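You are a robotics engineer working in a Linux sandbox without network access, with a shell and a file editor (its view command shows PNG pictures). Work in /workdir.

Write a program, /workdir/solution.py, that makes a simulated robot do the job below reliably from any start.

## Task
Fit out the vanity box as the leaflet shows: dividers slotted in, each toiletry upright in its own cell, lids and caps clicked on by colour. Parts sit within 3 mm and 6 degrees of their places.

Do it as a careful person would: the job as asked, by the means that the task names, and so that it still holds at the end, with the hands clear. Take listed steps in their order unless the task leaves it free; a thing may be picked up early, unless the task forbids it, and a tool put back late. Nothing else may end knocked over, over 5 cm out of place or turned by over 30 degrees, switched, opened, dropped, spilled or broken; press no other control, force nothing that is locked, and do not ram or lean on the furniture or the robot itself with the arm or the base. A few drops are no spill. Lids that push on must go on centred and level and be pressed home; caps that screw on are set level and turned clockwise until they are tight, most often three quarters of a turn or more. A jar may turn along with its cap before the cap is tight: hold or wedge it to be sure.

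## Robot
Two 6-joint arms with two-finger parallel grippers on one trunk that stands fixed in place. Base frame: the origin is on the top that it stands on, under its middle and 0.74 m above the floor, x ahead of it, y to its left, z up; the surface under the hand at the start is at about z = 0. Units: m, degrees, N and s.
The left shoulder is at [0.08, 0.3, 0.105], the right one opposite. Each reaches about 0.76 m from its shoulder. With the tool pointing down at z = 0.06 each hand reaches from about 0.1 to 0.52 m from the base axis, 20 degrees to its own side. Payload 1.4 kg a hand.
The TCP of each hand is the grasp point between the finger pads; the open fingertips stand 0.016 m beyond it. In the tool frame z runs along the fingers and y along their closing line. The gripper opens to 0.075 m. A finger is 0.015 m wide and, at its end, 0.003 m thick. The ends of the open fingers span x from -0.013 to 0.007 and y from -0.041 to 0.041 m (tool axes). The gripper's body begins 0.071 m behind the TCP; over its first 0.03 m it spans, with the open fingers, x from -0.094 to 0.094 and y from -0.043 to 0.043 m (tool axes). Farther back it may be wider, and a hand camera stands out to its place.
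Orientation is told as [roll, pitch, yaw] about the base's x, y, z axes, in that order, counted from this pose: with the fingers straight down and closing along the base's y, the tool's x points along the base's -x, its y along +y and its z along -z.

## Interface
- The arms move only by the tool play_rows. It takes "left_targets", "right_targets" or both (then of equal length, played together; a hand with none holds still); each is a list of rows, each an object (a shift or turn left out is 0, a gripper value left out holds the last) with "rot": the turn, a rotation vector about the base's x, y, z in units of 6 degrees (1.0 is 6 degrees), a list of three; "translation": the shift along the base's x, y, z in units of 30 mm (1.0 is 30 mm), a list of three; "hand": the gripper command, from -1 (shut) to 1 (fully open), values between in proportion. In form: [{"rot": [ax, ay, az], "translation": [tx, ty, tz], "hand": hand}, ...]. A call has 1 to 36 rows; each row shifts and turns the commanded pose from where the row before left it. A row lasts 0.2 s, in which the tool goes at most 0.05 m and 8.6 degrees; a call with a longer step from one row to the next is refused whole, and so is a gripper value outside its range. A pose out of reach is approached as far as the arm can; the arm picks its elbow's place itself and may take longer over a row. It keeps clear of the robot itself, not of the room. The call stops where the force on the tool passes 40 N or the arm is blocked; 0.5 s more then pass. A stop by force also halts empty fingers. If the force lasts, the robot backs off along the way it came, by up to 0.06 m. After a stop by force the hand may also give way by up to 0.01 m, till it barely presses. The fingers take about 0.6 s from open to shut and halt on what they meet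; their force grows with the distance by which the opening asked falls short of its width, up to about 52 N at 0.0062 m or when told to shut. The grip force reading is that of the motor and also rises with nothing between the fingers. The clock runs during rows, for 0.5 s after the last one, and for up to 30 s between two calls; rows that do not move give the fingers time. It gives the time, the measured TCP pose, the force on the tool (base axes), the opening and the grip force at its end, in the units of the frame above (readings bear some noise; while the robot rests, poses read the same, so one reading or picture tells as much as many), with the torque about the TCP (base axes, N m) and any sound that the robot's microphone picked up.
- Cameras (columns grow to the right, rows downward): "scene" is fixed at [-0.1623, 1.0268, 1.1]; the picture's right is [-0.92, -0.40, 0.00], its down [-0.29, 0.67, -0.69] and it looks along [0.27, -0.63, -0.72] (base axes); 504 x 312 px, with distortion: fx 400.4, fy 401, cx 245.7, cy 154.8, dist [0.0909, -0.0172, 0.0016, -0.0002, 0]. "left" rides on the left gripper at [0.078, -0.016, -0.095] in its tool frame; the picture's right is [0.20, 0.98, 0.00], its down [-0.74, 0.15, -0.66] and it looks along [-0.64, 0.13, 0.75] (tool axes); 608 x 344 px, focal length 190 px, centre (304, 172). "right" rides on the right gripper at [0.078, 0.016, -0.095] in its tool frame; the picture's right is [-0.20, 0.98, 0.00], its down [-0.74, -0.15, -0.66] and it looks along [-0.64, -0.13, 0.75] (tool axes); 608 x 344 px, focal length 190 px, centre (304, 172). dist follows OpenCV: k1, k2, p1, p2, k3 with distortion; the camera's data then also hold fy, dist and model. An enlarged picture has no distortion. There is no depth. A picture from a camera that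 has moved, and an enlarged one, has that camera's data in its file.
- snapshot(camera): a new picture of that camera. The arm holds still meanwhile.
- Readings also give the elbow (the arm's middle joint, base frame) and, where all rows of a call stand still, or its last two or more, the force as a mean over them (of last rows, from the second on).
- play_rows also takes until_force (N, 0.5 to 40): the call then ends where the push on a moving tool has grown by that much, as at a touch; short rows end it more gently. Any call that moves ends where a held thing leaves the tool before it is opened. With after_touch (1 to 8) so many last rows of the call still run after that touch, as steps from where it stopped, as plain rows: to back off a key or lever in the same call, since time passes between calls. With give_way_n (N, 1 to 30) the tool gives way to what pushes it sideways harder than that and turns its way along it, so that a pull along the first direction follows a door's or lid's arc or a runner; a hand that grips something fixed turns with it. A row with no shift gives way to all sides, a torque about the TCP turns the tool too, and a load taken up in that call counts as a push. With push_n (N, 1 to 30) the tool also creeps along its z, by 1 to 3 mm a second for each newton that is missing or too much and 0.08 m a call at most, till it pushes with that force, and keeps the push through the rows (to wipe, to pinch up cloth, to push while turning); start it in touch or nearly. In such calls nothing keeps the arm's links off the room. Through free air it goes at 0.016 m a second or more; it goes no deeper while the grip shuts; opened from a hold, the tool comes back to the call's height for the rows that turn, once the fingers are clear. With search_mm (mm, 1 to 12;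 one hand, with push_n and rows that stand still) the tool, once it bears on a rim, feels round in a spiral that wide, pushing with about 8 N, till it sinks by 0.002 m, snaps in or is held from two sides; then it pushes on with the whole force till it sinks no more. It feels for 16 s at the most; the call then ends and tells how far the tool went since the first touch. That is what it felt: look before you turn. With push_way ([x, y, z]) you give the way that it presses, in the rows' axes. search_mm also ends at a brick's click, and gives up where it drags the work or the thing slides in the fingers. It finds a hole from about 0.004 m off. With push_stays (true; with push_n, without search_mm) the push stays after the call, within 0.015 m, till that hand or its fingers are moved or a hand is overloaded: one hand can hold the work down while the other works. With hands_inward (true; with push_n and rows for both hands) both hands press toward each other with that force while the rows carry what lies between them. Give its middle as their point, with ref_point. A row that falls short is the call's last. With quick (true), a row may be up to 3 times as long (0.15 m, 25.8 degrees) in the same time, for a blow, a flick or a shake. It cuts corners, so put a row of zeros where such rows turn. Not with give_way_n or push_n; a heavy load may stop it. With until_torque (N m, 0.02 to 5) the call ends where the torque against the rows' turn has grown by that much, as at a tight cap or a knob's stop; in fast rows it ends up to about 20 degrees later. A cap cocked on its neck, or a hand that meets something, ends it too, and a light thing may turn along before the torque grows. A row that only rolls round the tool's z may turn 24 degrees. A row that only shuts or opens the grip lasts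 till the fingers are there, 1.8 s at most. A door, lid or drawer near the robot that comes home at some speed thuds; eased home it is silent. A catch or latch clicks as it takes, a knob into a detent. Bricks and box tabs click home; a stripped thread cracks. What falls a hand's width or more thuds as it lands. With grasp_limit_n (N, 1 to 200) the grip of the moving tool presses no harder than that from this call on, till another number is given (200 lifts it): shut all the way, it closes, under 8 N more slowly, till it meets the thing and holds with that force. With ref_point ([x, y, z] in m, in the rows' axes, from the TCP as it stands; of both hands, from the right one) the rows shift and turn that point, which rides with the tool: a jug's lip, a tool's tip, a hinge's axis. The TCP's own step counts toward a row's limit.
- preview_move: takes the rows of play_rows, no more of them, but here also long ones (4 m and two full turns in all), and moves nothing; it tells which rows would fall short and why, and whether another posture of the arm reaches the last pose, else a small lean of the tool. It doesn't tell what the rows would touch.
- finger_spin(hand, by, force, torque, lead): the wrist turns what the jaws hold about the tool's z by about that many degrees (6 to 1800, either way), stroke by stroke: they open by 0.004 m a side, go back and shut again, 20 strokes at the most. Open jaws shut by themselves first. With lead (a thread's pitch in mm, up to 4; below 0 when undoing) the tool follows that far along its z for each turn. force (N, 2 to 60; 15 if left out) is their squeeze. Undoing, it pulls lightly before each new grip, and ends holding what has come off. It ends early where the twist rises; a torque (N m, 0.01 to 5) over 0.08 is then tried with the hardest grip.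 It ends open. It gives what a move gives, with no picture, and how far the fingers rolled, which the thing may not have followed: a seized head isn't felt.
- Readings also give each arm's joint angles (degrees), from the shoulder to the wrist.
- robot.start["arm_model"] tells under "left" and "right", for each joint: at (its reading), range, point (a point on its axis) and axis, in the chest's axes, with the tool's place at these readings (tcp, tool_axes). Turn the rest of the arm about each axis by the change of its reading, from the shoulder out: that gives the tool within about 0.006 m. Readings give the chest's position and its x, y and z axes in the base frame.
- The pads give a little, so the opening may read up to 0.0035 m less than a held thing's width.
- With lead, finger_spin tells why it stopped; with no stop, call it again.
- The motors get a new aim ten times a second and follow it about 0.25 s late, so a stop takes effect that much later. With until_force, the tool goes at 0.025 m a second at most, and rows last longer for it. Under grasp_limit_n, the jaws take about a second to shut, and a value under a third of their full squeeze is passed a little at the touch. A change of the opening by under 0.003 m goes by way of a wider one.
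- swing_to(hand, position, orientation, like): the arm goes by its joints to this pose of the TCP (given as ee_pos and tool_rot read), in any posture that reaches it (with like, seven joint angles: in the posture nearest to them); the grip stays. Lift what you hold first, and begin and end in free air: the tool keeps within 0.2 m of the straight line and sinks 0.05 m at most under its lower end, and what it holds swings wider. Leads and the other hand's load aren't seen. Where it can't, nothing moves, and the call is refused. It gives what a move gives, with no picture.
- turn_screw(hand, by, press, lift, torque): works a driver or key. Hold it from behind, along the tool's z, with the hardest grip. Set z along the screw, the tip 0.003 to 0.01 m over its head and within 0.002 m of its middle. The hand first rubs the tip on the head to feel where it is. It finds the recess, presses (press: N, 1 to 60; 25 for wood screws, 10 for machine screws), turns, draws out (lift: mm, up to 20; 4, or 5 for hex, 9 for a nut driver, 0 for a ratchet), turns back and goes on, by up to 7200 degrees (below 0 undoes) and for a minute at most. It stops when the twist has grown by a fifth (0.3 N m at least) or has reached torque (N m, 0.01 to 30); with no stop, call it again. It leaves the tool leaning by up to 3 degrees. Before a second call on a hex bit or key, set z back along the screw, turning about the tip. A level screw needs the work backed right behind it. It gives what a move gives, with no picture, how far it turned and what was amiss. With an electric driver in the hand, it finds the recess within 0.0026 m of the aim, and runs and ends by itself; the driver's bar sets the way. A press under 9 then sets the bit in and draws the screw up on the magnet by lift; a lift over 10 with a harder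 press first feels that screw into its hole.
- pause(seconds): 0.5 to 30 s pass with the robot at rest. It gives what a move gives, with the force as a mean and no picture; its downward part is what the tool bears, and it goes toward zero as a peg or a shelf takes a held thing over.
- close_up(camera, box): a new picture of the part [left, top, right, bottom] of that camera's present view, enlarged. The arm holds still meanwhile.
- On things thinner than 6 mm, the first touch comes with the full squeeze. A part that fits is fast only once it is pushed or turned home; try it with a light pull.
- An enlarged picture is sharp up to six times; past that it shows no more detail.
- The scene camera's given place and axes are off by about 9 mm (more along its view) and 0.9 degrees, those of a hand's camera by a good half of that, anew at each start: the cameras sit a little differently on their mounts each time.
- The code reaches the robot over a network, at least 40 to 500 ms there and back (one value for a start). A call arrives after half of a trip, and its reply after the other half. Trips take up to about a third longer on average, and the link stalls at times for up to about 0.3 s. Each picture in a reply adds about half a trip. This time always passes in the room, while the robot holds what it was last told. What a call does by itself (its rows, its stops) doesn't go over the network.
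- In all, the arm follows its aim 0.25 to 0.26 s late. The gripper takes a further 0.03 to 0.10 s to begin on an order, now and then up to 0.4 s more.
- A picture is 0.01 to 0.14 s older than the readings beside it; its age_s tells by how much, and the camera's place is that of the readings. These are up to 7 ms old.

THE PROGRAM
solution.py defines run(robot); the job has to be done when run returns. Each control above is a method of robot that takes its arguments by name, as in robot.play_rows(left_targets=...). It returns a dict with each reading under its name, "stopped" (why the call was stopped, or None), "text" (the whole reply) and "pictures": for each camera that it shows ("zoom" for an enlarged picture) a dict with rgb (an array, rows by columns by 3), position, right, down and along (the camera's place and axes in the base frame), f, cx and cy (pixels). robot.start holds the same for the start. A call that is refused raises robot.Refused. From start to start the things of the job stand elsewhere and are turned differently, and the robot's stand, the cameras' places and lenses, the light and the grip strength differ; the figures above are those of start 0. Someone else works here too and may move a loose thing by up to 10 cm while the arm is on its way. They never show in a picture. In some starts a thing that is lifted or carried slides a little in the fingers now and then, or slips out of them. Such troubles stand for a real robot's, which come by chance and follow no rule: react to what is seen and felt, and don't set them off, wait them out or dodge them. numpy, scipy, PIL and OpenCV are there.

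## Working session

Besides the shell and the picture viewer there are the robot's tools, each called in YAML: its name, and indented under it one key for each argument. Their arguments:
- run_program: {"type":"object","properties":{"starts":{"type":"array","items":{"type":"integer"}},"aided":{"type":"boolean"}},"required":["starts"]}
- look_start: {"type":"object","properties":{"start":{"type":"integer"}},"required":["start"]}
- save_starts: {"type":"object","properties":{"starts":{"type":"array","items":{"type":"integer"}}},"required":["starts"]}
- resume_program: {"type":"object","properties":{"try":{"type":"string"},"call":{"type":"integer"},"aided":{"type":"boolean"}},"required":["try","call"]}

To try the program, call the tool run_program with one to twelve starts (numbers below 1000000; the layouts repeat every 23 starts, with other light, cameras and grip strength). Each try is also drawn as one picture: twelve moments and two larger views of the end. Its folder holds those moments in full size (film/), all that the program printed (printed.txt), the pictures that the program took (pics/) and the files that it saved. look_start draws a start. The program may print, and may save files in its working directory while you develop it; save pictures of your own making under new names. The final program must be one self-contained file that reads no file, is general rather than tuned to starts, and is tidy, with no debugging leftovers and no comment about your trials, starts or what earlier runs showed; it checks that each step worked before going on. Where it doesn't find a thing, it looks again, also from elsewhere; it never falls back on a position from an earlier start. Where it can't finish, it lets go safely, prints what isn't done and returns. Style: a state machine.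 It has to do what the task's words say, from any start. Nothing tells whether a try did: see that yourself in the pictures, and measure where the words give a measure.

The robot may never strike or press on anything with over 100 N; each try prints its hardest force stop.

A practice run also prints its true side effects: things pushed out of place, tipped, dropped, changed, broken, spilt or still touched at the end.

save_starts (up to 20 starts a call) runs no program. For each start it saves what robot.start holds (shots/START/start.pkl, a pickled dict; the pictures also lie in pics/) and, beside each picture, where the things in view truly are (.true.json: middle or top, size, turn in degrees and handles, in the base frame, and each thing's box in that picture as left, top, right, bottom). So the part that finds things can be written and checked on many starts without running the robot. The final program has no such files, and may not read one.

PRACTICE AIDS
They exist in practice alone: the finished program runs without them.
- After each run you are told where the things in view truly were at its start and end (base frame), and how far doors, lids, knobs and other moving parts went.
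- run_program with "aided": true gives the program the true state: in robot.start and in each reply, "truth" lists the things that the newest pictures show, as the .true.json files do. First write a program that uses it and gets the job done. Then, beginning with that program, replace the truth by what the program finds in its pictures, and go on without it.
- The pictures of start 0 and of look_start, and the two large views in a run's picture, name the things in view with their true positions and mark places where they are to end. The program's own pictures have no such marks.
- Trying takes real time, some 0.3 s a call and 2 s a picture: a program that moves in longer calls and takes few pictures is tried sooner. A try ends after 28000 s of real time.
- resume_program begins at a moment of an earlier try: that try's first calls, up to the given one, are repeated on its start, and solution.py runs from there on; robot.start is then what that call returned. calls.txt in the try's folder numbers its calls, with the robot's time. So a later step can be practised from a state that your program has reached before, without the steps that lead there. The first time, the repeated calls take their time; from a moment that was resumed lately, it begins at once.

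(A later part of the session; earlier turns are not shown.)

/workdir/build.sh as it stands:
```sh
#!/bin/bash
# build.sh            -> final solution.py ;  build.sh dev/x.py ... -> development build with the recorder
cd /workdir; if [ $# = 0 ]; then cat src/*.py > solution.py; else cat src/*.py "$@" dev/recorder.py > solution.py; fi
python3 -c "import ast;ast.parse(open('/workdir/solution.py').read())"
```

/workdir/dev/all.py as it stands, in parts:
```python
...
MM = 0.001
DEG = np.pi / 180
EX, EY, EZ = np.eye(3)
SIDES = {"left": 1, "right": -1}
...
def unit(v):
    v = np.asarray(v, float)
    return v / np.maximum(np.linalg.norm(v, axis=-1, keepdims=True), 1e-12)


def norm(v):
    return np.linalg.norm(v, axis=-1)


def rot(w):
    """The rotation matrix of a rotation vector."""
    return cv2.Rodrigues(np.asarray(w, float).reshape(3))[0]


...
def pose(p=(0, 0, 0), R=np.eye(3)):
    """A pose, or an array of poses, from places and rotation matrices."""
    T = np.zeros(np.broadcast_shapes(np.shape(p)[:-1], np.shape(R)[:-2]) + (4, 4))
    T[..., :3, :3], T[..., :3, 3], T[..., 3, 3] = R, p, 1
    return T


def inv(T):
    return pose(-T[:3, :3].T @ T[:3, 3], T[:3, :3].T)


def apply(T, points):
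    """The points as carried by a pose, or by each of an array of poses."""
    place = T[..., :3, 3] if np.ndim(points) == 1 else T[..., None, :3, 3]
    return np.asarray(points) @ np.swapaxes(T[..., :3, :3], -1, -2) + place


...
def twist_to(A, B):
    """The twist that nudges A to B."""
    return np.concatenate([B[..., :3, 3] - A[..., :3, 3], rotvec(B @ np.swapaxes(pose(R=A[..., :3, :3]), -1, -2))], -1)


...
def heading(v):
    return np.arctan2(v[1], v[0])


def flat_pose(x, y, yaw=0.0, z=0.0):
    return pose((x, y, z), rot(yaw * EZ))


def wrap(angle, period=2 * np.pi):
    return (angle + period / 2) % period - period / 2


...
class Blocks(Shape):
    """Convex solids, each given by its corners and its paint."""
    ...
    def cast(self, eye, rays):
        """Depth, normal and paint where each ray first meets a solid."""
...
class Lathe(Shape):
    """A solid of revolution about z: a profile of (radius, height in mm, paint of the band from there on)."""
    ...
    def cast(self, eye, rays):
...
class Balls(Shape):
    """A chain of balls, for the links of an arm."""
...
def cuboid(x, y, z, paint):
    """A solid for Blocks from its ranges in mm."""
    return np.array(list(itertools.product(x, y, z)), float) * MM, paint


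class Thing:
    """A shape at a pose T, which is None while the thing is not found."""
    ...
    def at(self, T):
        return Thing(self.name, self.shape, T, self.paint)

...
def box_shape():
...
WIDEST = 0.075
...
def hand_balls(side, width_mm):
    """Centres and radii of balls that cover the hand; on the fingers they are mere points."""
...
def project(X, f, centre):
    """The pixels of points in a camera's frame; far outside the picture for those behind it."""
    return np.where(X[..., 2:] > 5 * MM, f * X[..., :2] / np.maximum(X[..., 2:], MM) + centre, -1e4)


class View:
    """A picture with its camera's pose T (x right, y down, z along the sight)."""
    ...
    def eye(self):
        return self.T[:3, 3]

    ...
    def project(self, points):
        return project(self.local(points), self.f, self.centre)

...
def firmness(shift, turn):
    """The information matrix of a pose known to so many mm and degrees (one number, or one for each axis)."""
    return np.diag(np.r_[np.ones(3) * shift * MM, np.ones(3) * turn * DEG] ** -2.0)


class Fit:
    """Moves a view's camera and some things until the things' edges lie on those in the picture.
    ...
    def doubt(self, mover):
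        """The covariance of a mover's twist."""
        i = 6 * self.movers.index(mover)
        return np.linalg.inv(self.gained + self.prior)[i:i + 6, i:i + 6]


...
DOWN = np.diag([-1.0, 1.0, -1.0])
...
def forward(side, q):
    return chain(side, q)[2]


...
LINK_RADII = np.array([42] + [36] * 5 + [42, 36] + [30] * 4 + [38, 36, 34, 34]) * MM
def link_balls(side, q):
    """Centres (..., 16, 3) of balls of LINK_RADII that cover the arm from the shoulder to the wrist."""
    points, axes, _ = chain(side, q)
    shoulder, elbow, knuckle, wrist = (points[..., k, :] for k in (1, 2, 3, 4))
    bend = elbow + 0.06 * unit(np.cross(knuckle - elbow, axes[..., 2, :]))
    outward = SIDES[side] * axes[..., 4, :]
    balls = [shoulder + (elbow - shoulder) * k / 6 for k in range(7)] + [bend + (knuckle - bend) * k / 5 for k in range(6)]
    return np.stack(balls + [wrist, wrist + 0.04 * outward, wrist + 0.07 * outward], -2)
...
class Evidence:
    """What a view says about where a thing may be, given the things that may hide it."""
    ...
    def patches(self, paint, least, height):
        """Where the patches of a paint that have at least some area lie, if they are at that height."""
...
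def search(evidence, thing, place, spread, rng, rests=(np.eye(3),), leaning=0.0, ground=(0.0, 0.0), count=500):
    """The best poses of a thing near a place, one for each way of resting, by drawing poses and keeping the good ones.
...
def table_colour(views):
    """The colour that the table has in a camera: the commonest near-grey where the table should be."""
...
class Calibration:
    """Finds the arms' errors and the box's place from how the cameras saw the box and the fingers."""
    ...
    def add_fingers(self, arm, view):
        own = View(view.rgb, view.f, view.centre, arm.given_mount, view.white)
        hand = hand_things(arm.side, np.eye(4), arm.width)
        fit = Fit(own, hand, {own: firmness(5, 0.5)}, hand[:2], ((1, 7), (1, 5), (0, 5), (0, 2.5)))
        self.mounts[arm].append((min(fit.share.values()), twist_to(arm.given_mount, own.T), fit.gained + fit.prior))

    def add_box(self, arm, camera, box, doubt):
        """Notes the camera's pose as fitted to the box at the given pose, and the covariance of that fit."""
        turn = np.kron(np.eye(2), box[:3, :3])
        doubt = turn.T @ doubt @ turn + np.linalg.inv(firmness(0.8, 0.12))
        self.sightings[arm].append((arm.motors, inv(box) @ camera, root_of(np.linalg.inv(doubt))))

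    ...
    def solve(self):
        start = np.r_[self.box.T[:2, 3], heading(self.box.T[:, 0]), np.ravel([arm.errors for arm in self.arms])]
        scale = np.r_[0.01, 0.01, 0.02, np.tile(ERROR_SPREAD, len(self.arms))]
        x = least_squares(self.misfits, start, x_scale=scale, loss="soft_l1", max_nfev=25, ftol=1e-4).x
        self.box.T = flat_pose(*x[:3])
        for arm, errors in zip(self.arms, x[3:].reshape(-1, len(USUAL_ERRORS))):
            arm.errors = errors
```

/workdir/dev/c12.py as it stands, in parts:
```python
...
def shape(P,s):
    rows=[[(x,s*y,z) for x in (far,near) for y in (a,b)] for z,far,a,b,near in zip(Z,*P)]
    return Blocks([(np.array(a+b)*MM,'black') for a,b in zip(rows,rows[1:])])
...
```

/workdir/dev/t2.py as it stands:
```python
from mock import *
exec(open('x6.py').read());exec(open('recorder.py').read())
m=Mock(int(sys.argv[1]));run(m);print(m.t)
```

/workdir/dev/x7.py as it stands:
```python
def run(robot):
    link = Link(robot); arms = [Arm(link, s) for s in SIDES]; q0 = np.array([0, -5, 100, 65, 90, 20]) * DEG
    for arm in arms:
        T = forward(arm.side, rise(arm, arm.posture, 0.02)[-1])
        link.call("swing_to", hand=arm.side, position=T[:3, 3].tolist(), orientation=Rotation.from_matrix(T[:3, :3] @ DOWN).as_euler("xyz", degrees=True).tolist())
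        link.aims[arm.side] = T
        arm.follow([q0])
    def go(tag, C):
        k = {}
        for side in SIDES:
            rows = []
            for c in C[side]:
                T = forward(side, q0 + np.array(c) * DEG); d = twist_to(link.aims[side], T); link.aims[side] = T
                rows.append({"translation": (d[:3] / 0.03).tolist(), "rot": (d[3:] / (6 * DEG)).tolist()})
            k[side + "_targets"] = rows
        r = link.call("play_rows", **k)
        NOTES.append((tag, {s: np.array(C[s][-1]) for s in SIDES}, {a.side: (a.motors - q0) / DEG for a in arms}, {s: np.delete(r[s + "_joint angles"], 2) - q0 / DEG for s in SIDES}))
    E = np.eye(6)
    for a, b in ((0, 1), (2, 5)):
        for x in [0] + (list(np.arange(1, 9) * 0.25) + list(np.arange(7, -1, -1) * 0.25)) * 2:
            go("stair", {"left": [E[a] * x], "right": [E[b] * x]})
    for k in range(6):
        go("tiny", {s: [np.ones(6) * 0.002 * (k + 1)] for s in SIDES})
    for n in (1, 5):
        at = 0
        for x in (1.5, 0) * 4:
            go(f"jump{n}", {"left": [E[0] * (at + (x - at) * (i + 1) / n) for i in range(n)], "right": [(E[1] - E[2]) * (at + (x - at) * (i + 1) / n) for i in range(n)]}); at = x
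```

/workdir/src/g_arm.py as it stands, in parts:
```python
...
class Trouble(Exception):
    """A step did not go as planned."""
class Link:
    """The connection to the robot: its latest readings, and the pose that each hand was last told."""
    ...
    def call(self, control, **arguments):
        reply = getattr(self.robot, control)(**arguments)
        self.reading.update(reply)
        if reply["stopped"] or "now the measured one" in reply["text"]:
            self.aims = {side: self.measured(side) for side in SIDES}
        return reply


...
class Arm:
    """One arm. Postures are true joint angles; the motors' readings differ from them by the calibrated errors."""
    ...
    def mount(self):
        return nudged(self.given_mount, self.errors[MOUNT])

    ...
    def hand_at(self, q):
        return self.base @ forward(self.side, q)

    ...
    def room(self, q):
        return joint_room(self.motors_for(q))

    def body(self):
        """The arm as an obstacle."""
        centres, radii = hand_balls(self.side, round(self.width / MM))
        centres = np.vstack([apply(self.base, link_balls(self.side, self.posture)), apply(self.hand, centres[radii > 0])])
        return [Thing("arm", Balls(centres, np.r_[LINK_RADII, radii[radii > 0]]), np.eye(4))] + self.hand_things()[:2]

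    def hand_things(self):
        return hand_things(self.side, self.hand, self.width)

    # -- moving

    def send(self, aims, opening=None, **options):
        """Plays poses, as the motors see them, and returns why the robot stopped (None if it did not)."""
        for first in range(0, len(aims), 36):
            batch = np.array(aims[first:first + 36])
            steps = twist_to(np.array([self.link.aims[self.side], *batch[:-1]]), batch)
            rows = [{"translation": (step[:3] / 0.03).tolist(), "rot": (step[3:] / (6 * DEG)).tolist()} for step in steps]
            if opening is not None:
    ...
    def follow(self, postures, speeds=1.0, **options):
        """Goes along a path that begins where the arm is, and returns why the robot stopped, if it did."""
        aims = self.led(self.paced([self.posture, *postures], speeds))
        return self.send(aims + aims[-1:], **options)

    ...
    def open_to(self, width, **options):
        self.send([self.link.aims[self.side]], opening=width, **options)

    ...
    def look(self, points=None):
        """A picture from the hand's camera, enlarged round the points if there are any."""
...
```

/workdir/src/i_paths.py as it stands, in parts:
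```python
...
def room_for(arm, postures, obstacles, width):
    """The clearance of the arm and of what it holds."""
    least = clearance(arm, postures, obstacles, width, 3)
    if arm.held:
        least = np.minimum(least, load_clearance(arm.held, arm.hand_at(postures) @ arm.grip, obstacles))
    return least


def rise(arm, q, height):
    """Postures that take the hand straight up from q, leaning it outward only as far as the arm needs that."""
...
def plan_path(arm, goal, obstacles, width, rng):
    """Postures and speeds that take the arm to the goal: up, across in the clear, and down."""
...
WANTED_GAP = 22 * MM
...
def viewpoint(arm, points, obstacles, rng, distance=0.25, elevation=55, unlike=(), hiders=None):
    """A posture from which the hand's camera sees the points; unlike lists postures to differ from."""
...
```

View /workdir/dev/a.png

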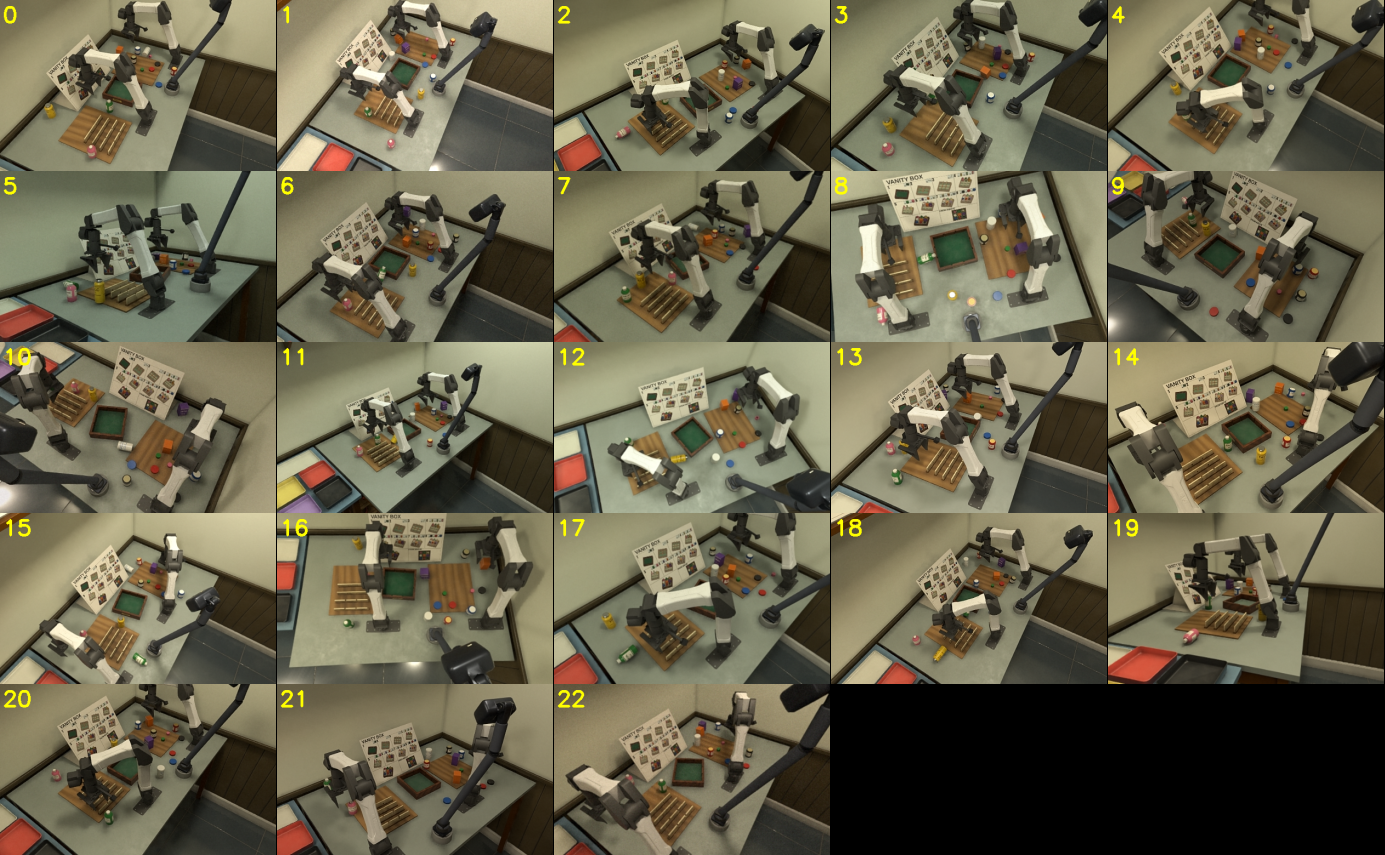

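```bash
cd /workdir && python3 - <<'E'
import re
p='src/g_arm.py';s=open(p).read()
old=s[s.index('    def body(self):'):s.index('    # -- moving')]
new='''    def limbs(self, q):
        return Thing("arm", Balls(apply(self.base, link_balls(self.side, q)), LINK_RADII), np.eye(4))

    def own_sight(self, q, width):
        """What the arm's own camera sees of it."""
        return hand_things(self.side, self.hand_at(q), width) + [self.limbs(q)]

    def body(self, q, width):
        """The arm as an obstacle."""
        centres, radii = hand_balls(self.side, round(width / MM))
        hand = Thing("hand", Balls(centres[radii > 0], radii[radii > 0]), self.hand_at(q))
        return [self.limbs(q), hand] + hand_things(self.side, hand.T, width)[:2]

'''
s=s.replace(old,new)
open(p,'w').write(s)
p='src/i_paths.py';s=open(p).read()
s+='''

def lookout(arm, cells, need, obstacles, hiders, rng):
    """The posture that shows the most of the cells that need to be seen, and how well it shows each."""
    def quality(cameras):
        X = np.einsum("nkj,nji->nki", cells - cameras[:, None, :3, 3], cameras[:, :3, :3])
        uv, distance = project(X, arm.focal, arm.centre), norm(X)
        framed = ((uv > 10) & (uv < arm.size - 10)).all(-1)
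        u, v = (np.clip(uv, 0, arm.size - 1) // 8).astype(int).transpose(2, 0, 1)
        return framed * open_sight[v, u] * np.minimum(1, 0.4 / distance) ** 2 * np.minimum(1, 1.3 * cameras[:, 2:3, 3] / distance)

    uv = np.stack(np.meshgrid(*(np.arange(4, n + 8, 8) for n in arm.size)), -1)
    rays = unit(np.dstack([(uv - arm.centre) / arm.focal, np.ones(uv.shape[:2])])) @ arm.mount[:3, :3].T
    hidden = cast(hand_things(arm.side, np.eye(4), arm.width), arm.mount[:3, 3], rays.reshape(-1, 3))[0] >= 0
    open_sight = 1 - cv2.dilate(np.uint8(hidden).reshape(uv.shape[:2]), np.ones((3, 3)))
    postures = rng.uniform([-100, -60, 30, 130, 45, -110], [100, 40, 150, 235, 135, 110], (3000, 6)) * DEG
    postures[:, 3] -= postures[:, 1] + postures[:, 2]
    postures = postures[arm.room(postures) > 5 * DEG]
    postures = postures[room_for(arm, postures, obstacles, arm.width) > WANTED_GAP][:700]
    cameras = arm.hand_at(postures) @ arm.mount
    shown, effort = quality(cameras), 1 + 0.06 * norm(postures - arm.posture)
    best = np.argsort(-shown @ need / effort)[:40]
    for k in best:
        to = cells - cameras[k, :3, 3]
        shown[k] *= cast(hiders + [arm.limbs(postures[k])], cameras[k, :3, 3], unit(to))[1] > norm(to)
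    k = best[(shown[best] @ need / effort[best]).argmax()]
    return postures[k], shown[k]
'''
open(p,'w').write(s)
E
cat > dev/x8.py <<'E'


def post(x, y, radius, height):
    return Thing("stand", Lathe([(0, 0, "any"), (radius, 0, "any"), (radius, height, "any"), (0, height, None)]), flat_pose(x, y))
def slab(name, x, y, z):
    return Thing(name, Blocks([cuboid(x, y, z, "any")]), np.eye(4))
REST = np.array([0, -42, 112, 75, 90, 0]) * DEG
def run(robot):
    rng = np.random.default_rng(0); link = Link(robot); arms = [Arm(link, s) for s in SIDES]
    box = Thing("box", box_shape(), paint="wood"); cal = Calibration(arms, box)
    stands = [post(0, 0, 45, 900)] + [post(0.06, 0.3 * s, 42, 100) for s in (-1, 1)]
    unseen = [slab("clutter", (-100, 800), (-900, 900), (0, 120)), slab("leaflet", (470, 900), (-900, 900), (0, 900)), slab("wall", (-600, 900), (-900, -400), (0, 900))]
    def others(arm): return [t for a in arms if a is not arm for t in a.body(a.posture, a.width)]
    def go(arm, q, **k):
        P, sp = plan_path(arm, q, stands + unseen + others(arm), WIDEST, rng)
        s = arm.follow(P, sp, **k)
        if s: raise Trouble(s)
    for arm in arms:
        T = forward(arm.side, rise(arm, arm.posture, 0.02)[-1])
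        link.call("swing_to", hand=arm.side, position=T[:3, 3].tolist(), orientation=Rotation.from_matrix(T[:3, :3] @ DOWN).as_euler("xyz", degrees=True).tolist())
        link.aims[arm.side] = T
        go(arm, REST)
    def shoot(arm, tag, pts=None):
        v = arm.look(pts); NOTES.append(dict(tag=tag, call=len(REC.log) - 1, side=arm.side, motors=arm.motors, width=arm.width, stance={a.side: (a.motors, a.width) for a in arms})); return v
    def sight(arm, v, k):
        ev = Evidence(v, arm.own_sight(arm.posture, arm.width) + stands + others(arm))
        seeds = [p for p in ev.patches("felt", 0.003, 0.009) if 0.1 < p[0] < 0.55] if box.T is None or k < 2 else []
        found = sorted([f for p in seeds for f in search([ev], box, p, 0.02, rng)], key=lambda f: -f[0])
        best = None; T0 = v.T; tried = []
        starts = [found[0][2] @ pose(R=rot(a * EZ * np.pi / 2)) for a in (0, 1)] if found else []
        if box.T is not None:
            starts = [box.T] + [T @ pose(R=rot(EZ * np.round(wrap(heading(box.T[:, 0]) - heading(T[:, 0])) / (np.pi / 2)) * np.pi / 2)) for T in starts[:1]]
        for T in starts:
            v.T = T0; b = box.at(T)
            for st in (((2, 6), (1, 7), (1, 4)), ((0, 5), (0, 2.5), (0, 2.5)))[k > 5:]:
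                f = Fit(v, [b] + hand_things(arm.side, v.T @ inv(arm.mount), arm.width) + others(arm), {v: firmness(20, 4) if k < 6 else firmness(6, 1.2)}, [b], st)
            tried.append(round(float(f.share[b]), 2))
            if best is None or f.share[b] > best[0]: best = (f.share[b], v.T, T, f.doubt(v), f.count[b])
            if box.T is not None and best[0] > 0.6: break
        if best and best[0] > 0.45 and best[4] > 80:
            if box.T is None: box.T = best[2]
            pred = twist_to(inv(box.T) @ T0, inv(best[2]) @ best[1])
            cal.add_box(arm, best[1], best[2], best[3]); cal.solve()
            return f'{best[0]:.2f}/{norm(pred[:3]) / MM:.0f}/{norm(pred[3:]) / DEG:.1f}'
        return '-'
    cells = None
    for arm in arms:
        s = SIDES[arm.side]; views = []; been = []; out = []
        for k in range(6):
            pts = np.array([[0.33 + a, 0.03 + b, 0] for a in (-0.12, 0.12) for b in (-0.25, 0, 0.25)]) if box.T is None else apply(box.T, np.array([[a, b, 0.046] for a in (-.1, 0, .1) for b in (-.09, 0, .09)]))
            go(arm, viewpoint(arm, pts, stands + unseen + others(arm), rng, 0.38 if k == 0 else 0.27, 55, been, stands + others(arm))); been.append(arm.posture)
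            v = shoot(arm, "cal"); views.append(v); arm.white = table_colour(views); v = View(v.rgb, v.f, v.centre, v.T, arm.white)
            cal.add_fingers(arm, v); out.append(sight(arm, v, k))
        by = box.T[1, 3]
        unseen[2] = slab("wall", (-600, 900), (-1200, min(-400, by * 1000 - 520)), (0, 900))
        if cells is None:
            cells = np.array([(x, y, 0.02) for x in np.arange(0, 0.7, 0.035) for y in np.arange(by - 0.6, by + 0.62, 0.035) if x < 0.5 or abs(y - by) > 0.18])
            need = np.ones(len(cells))
        arm.open_to(0.004)
        for k in range(6):
            mine = np.where(s * (cells[:, 1] - by) > -0.05, 1, 0.3) if s > 0 else 1
            q, shown = lookout(arm, cells, need * mine, stands + unseen + others(arm), stands + others(arm) + [box], rng)
            try: go(arm, q)
            except Trouble as e: print(e); continue
            need *= 1 - 0.7 * shown
            out.append(sight(arm, shoot(arm, "survey"), 9))
        print(' '.join(out), np.percentile(need, [50, 90, 99]).round(2))
        go(arm, REST)
    NOTES.append(dict(tag="end", box=box.T, errors=[a.errors for a in arms], white=[a.white for a in arms]))
E
sed -i 's/x6.py/x8.py/' dev/t2.py; cd dev; export OMP_NUM_THREADS=1; (time python3 t2.py 14) 2>&1 | tail -12
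```

```text
0.91/27/6.3 0.95/2/1.2 0.94/2/0.1 0.95/0/0.1 0.95/0/0.1 0.95/0/0.1 0.74/0/0.1 0.88/1/0.1 - 0.93/0/0.1 - 0.93/0/0.1 [0.38 1.   1.  ]
0.94/3/2.7 0.96/5/0.8 0.97/1/0.2 0.95/1/0.2 0.93/0/0.1 0.96/1/0.1 - 0.95/0/0.1 - - 0.97/0/0.0 - [0.05 0.34 1.  ]
calls 59 pics 24 real 18 cpu 18
149.60000000000002

real	0m18.953s
user	0m17.245s
sys	0m1.015s
```

```bash
cd /workdir && ./build.sh dev/x8.py
```

```text
(no output)
```

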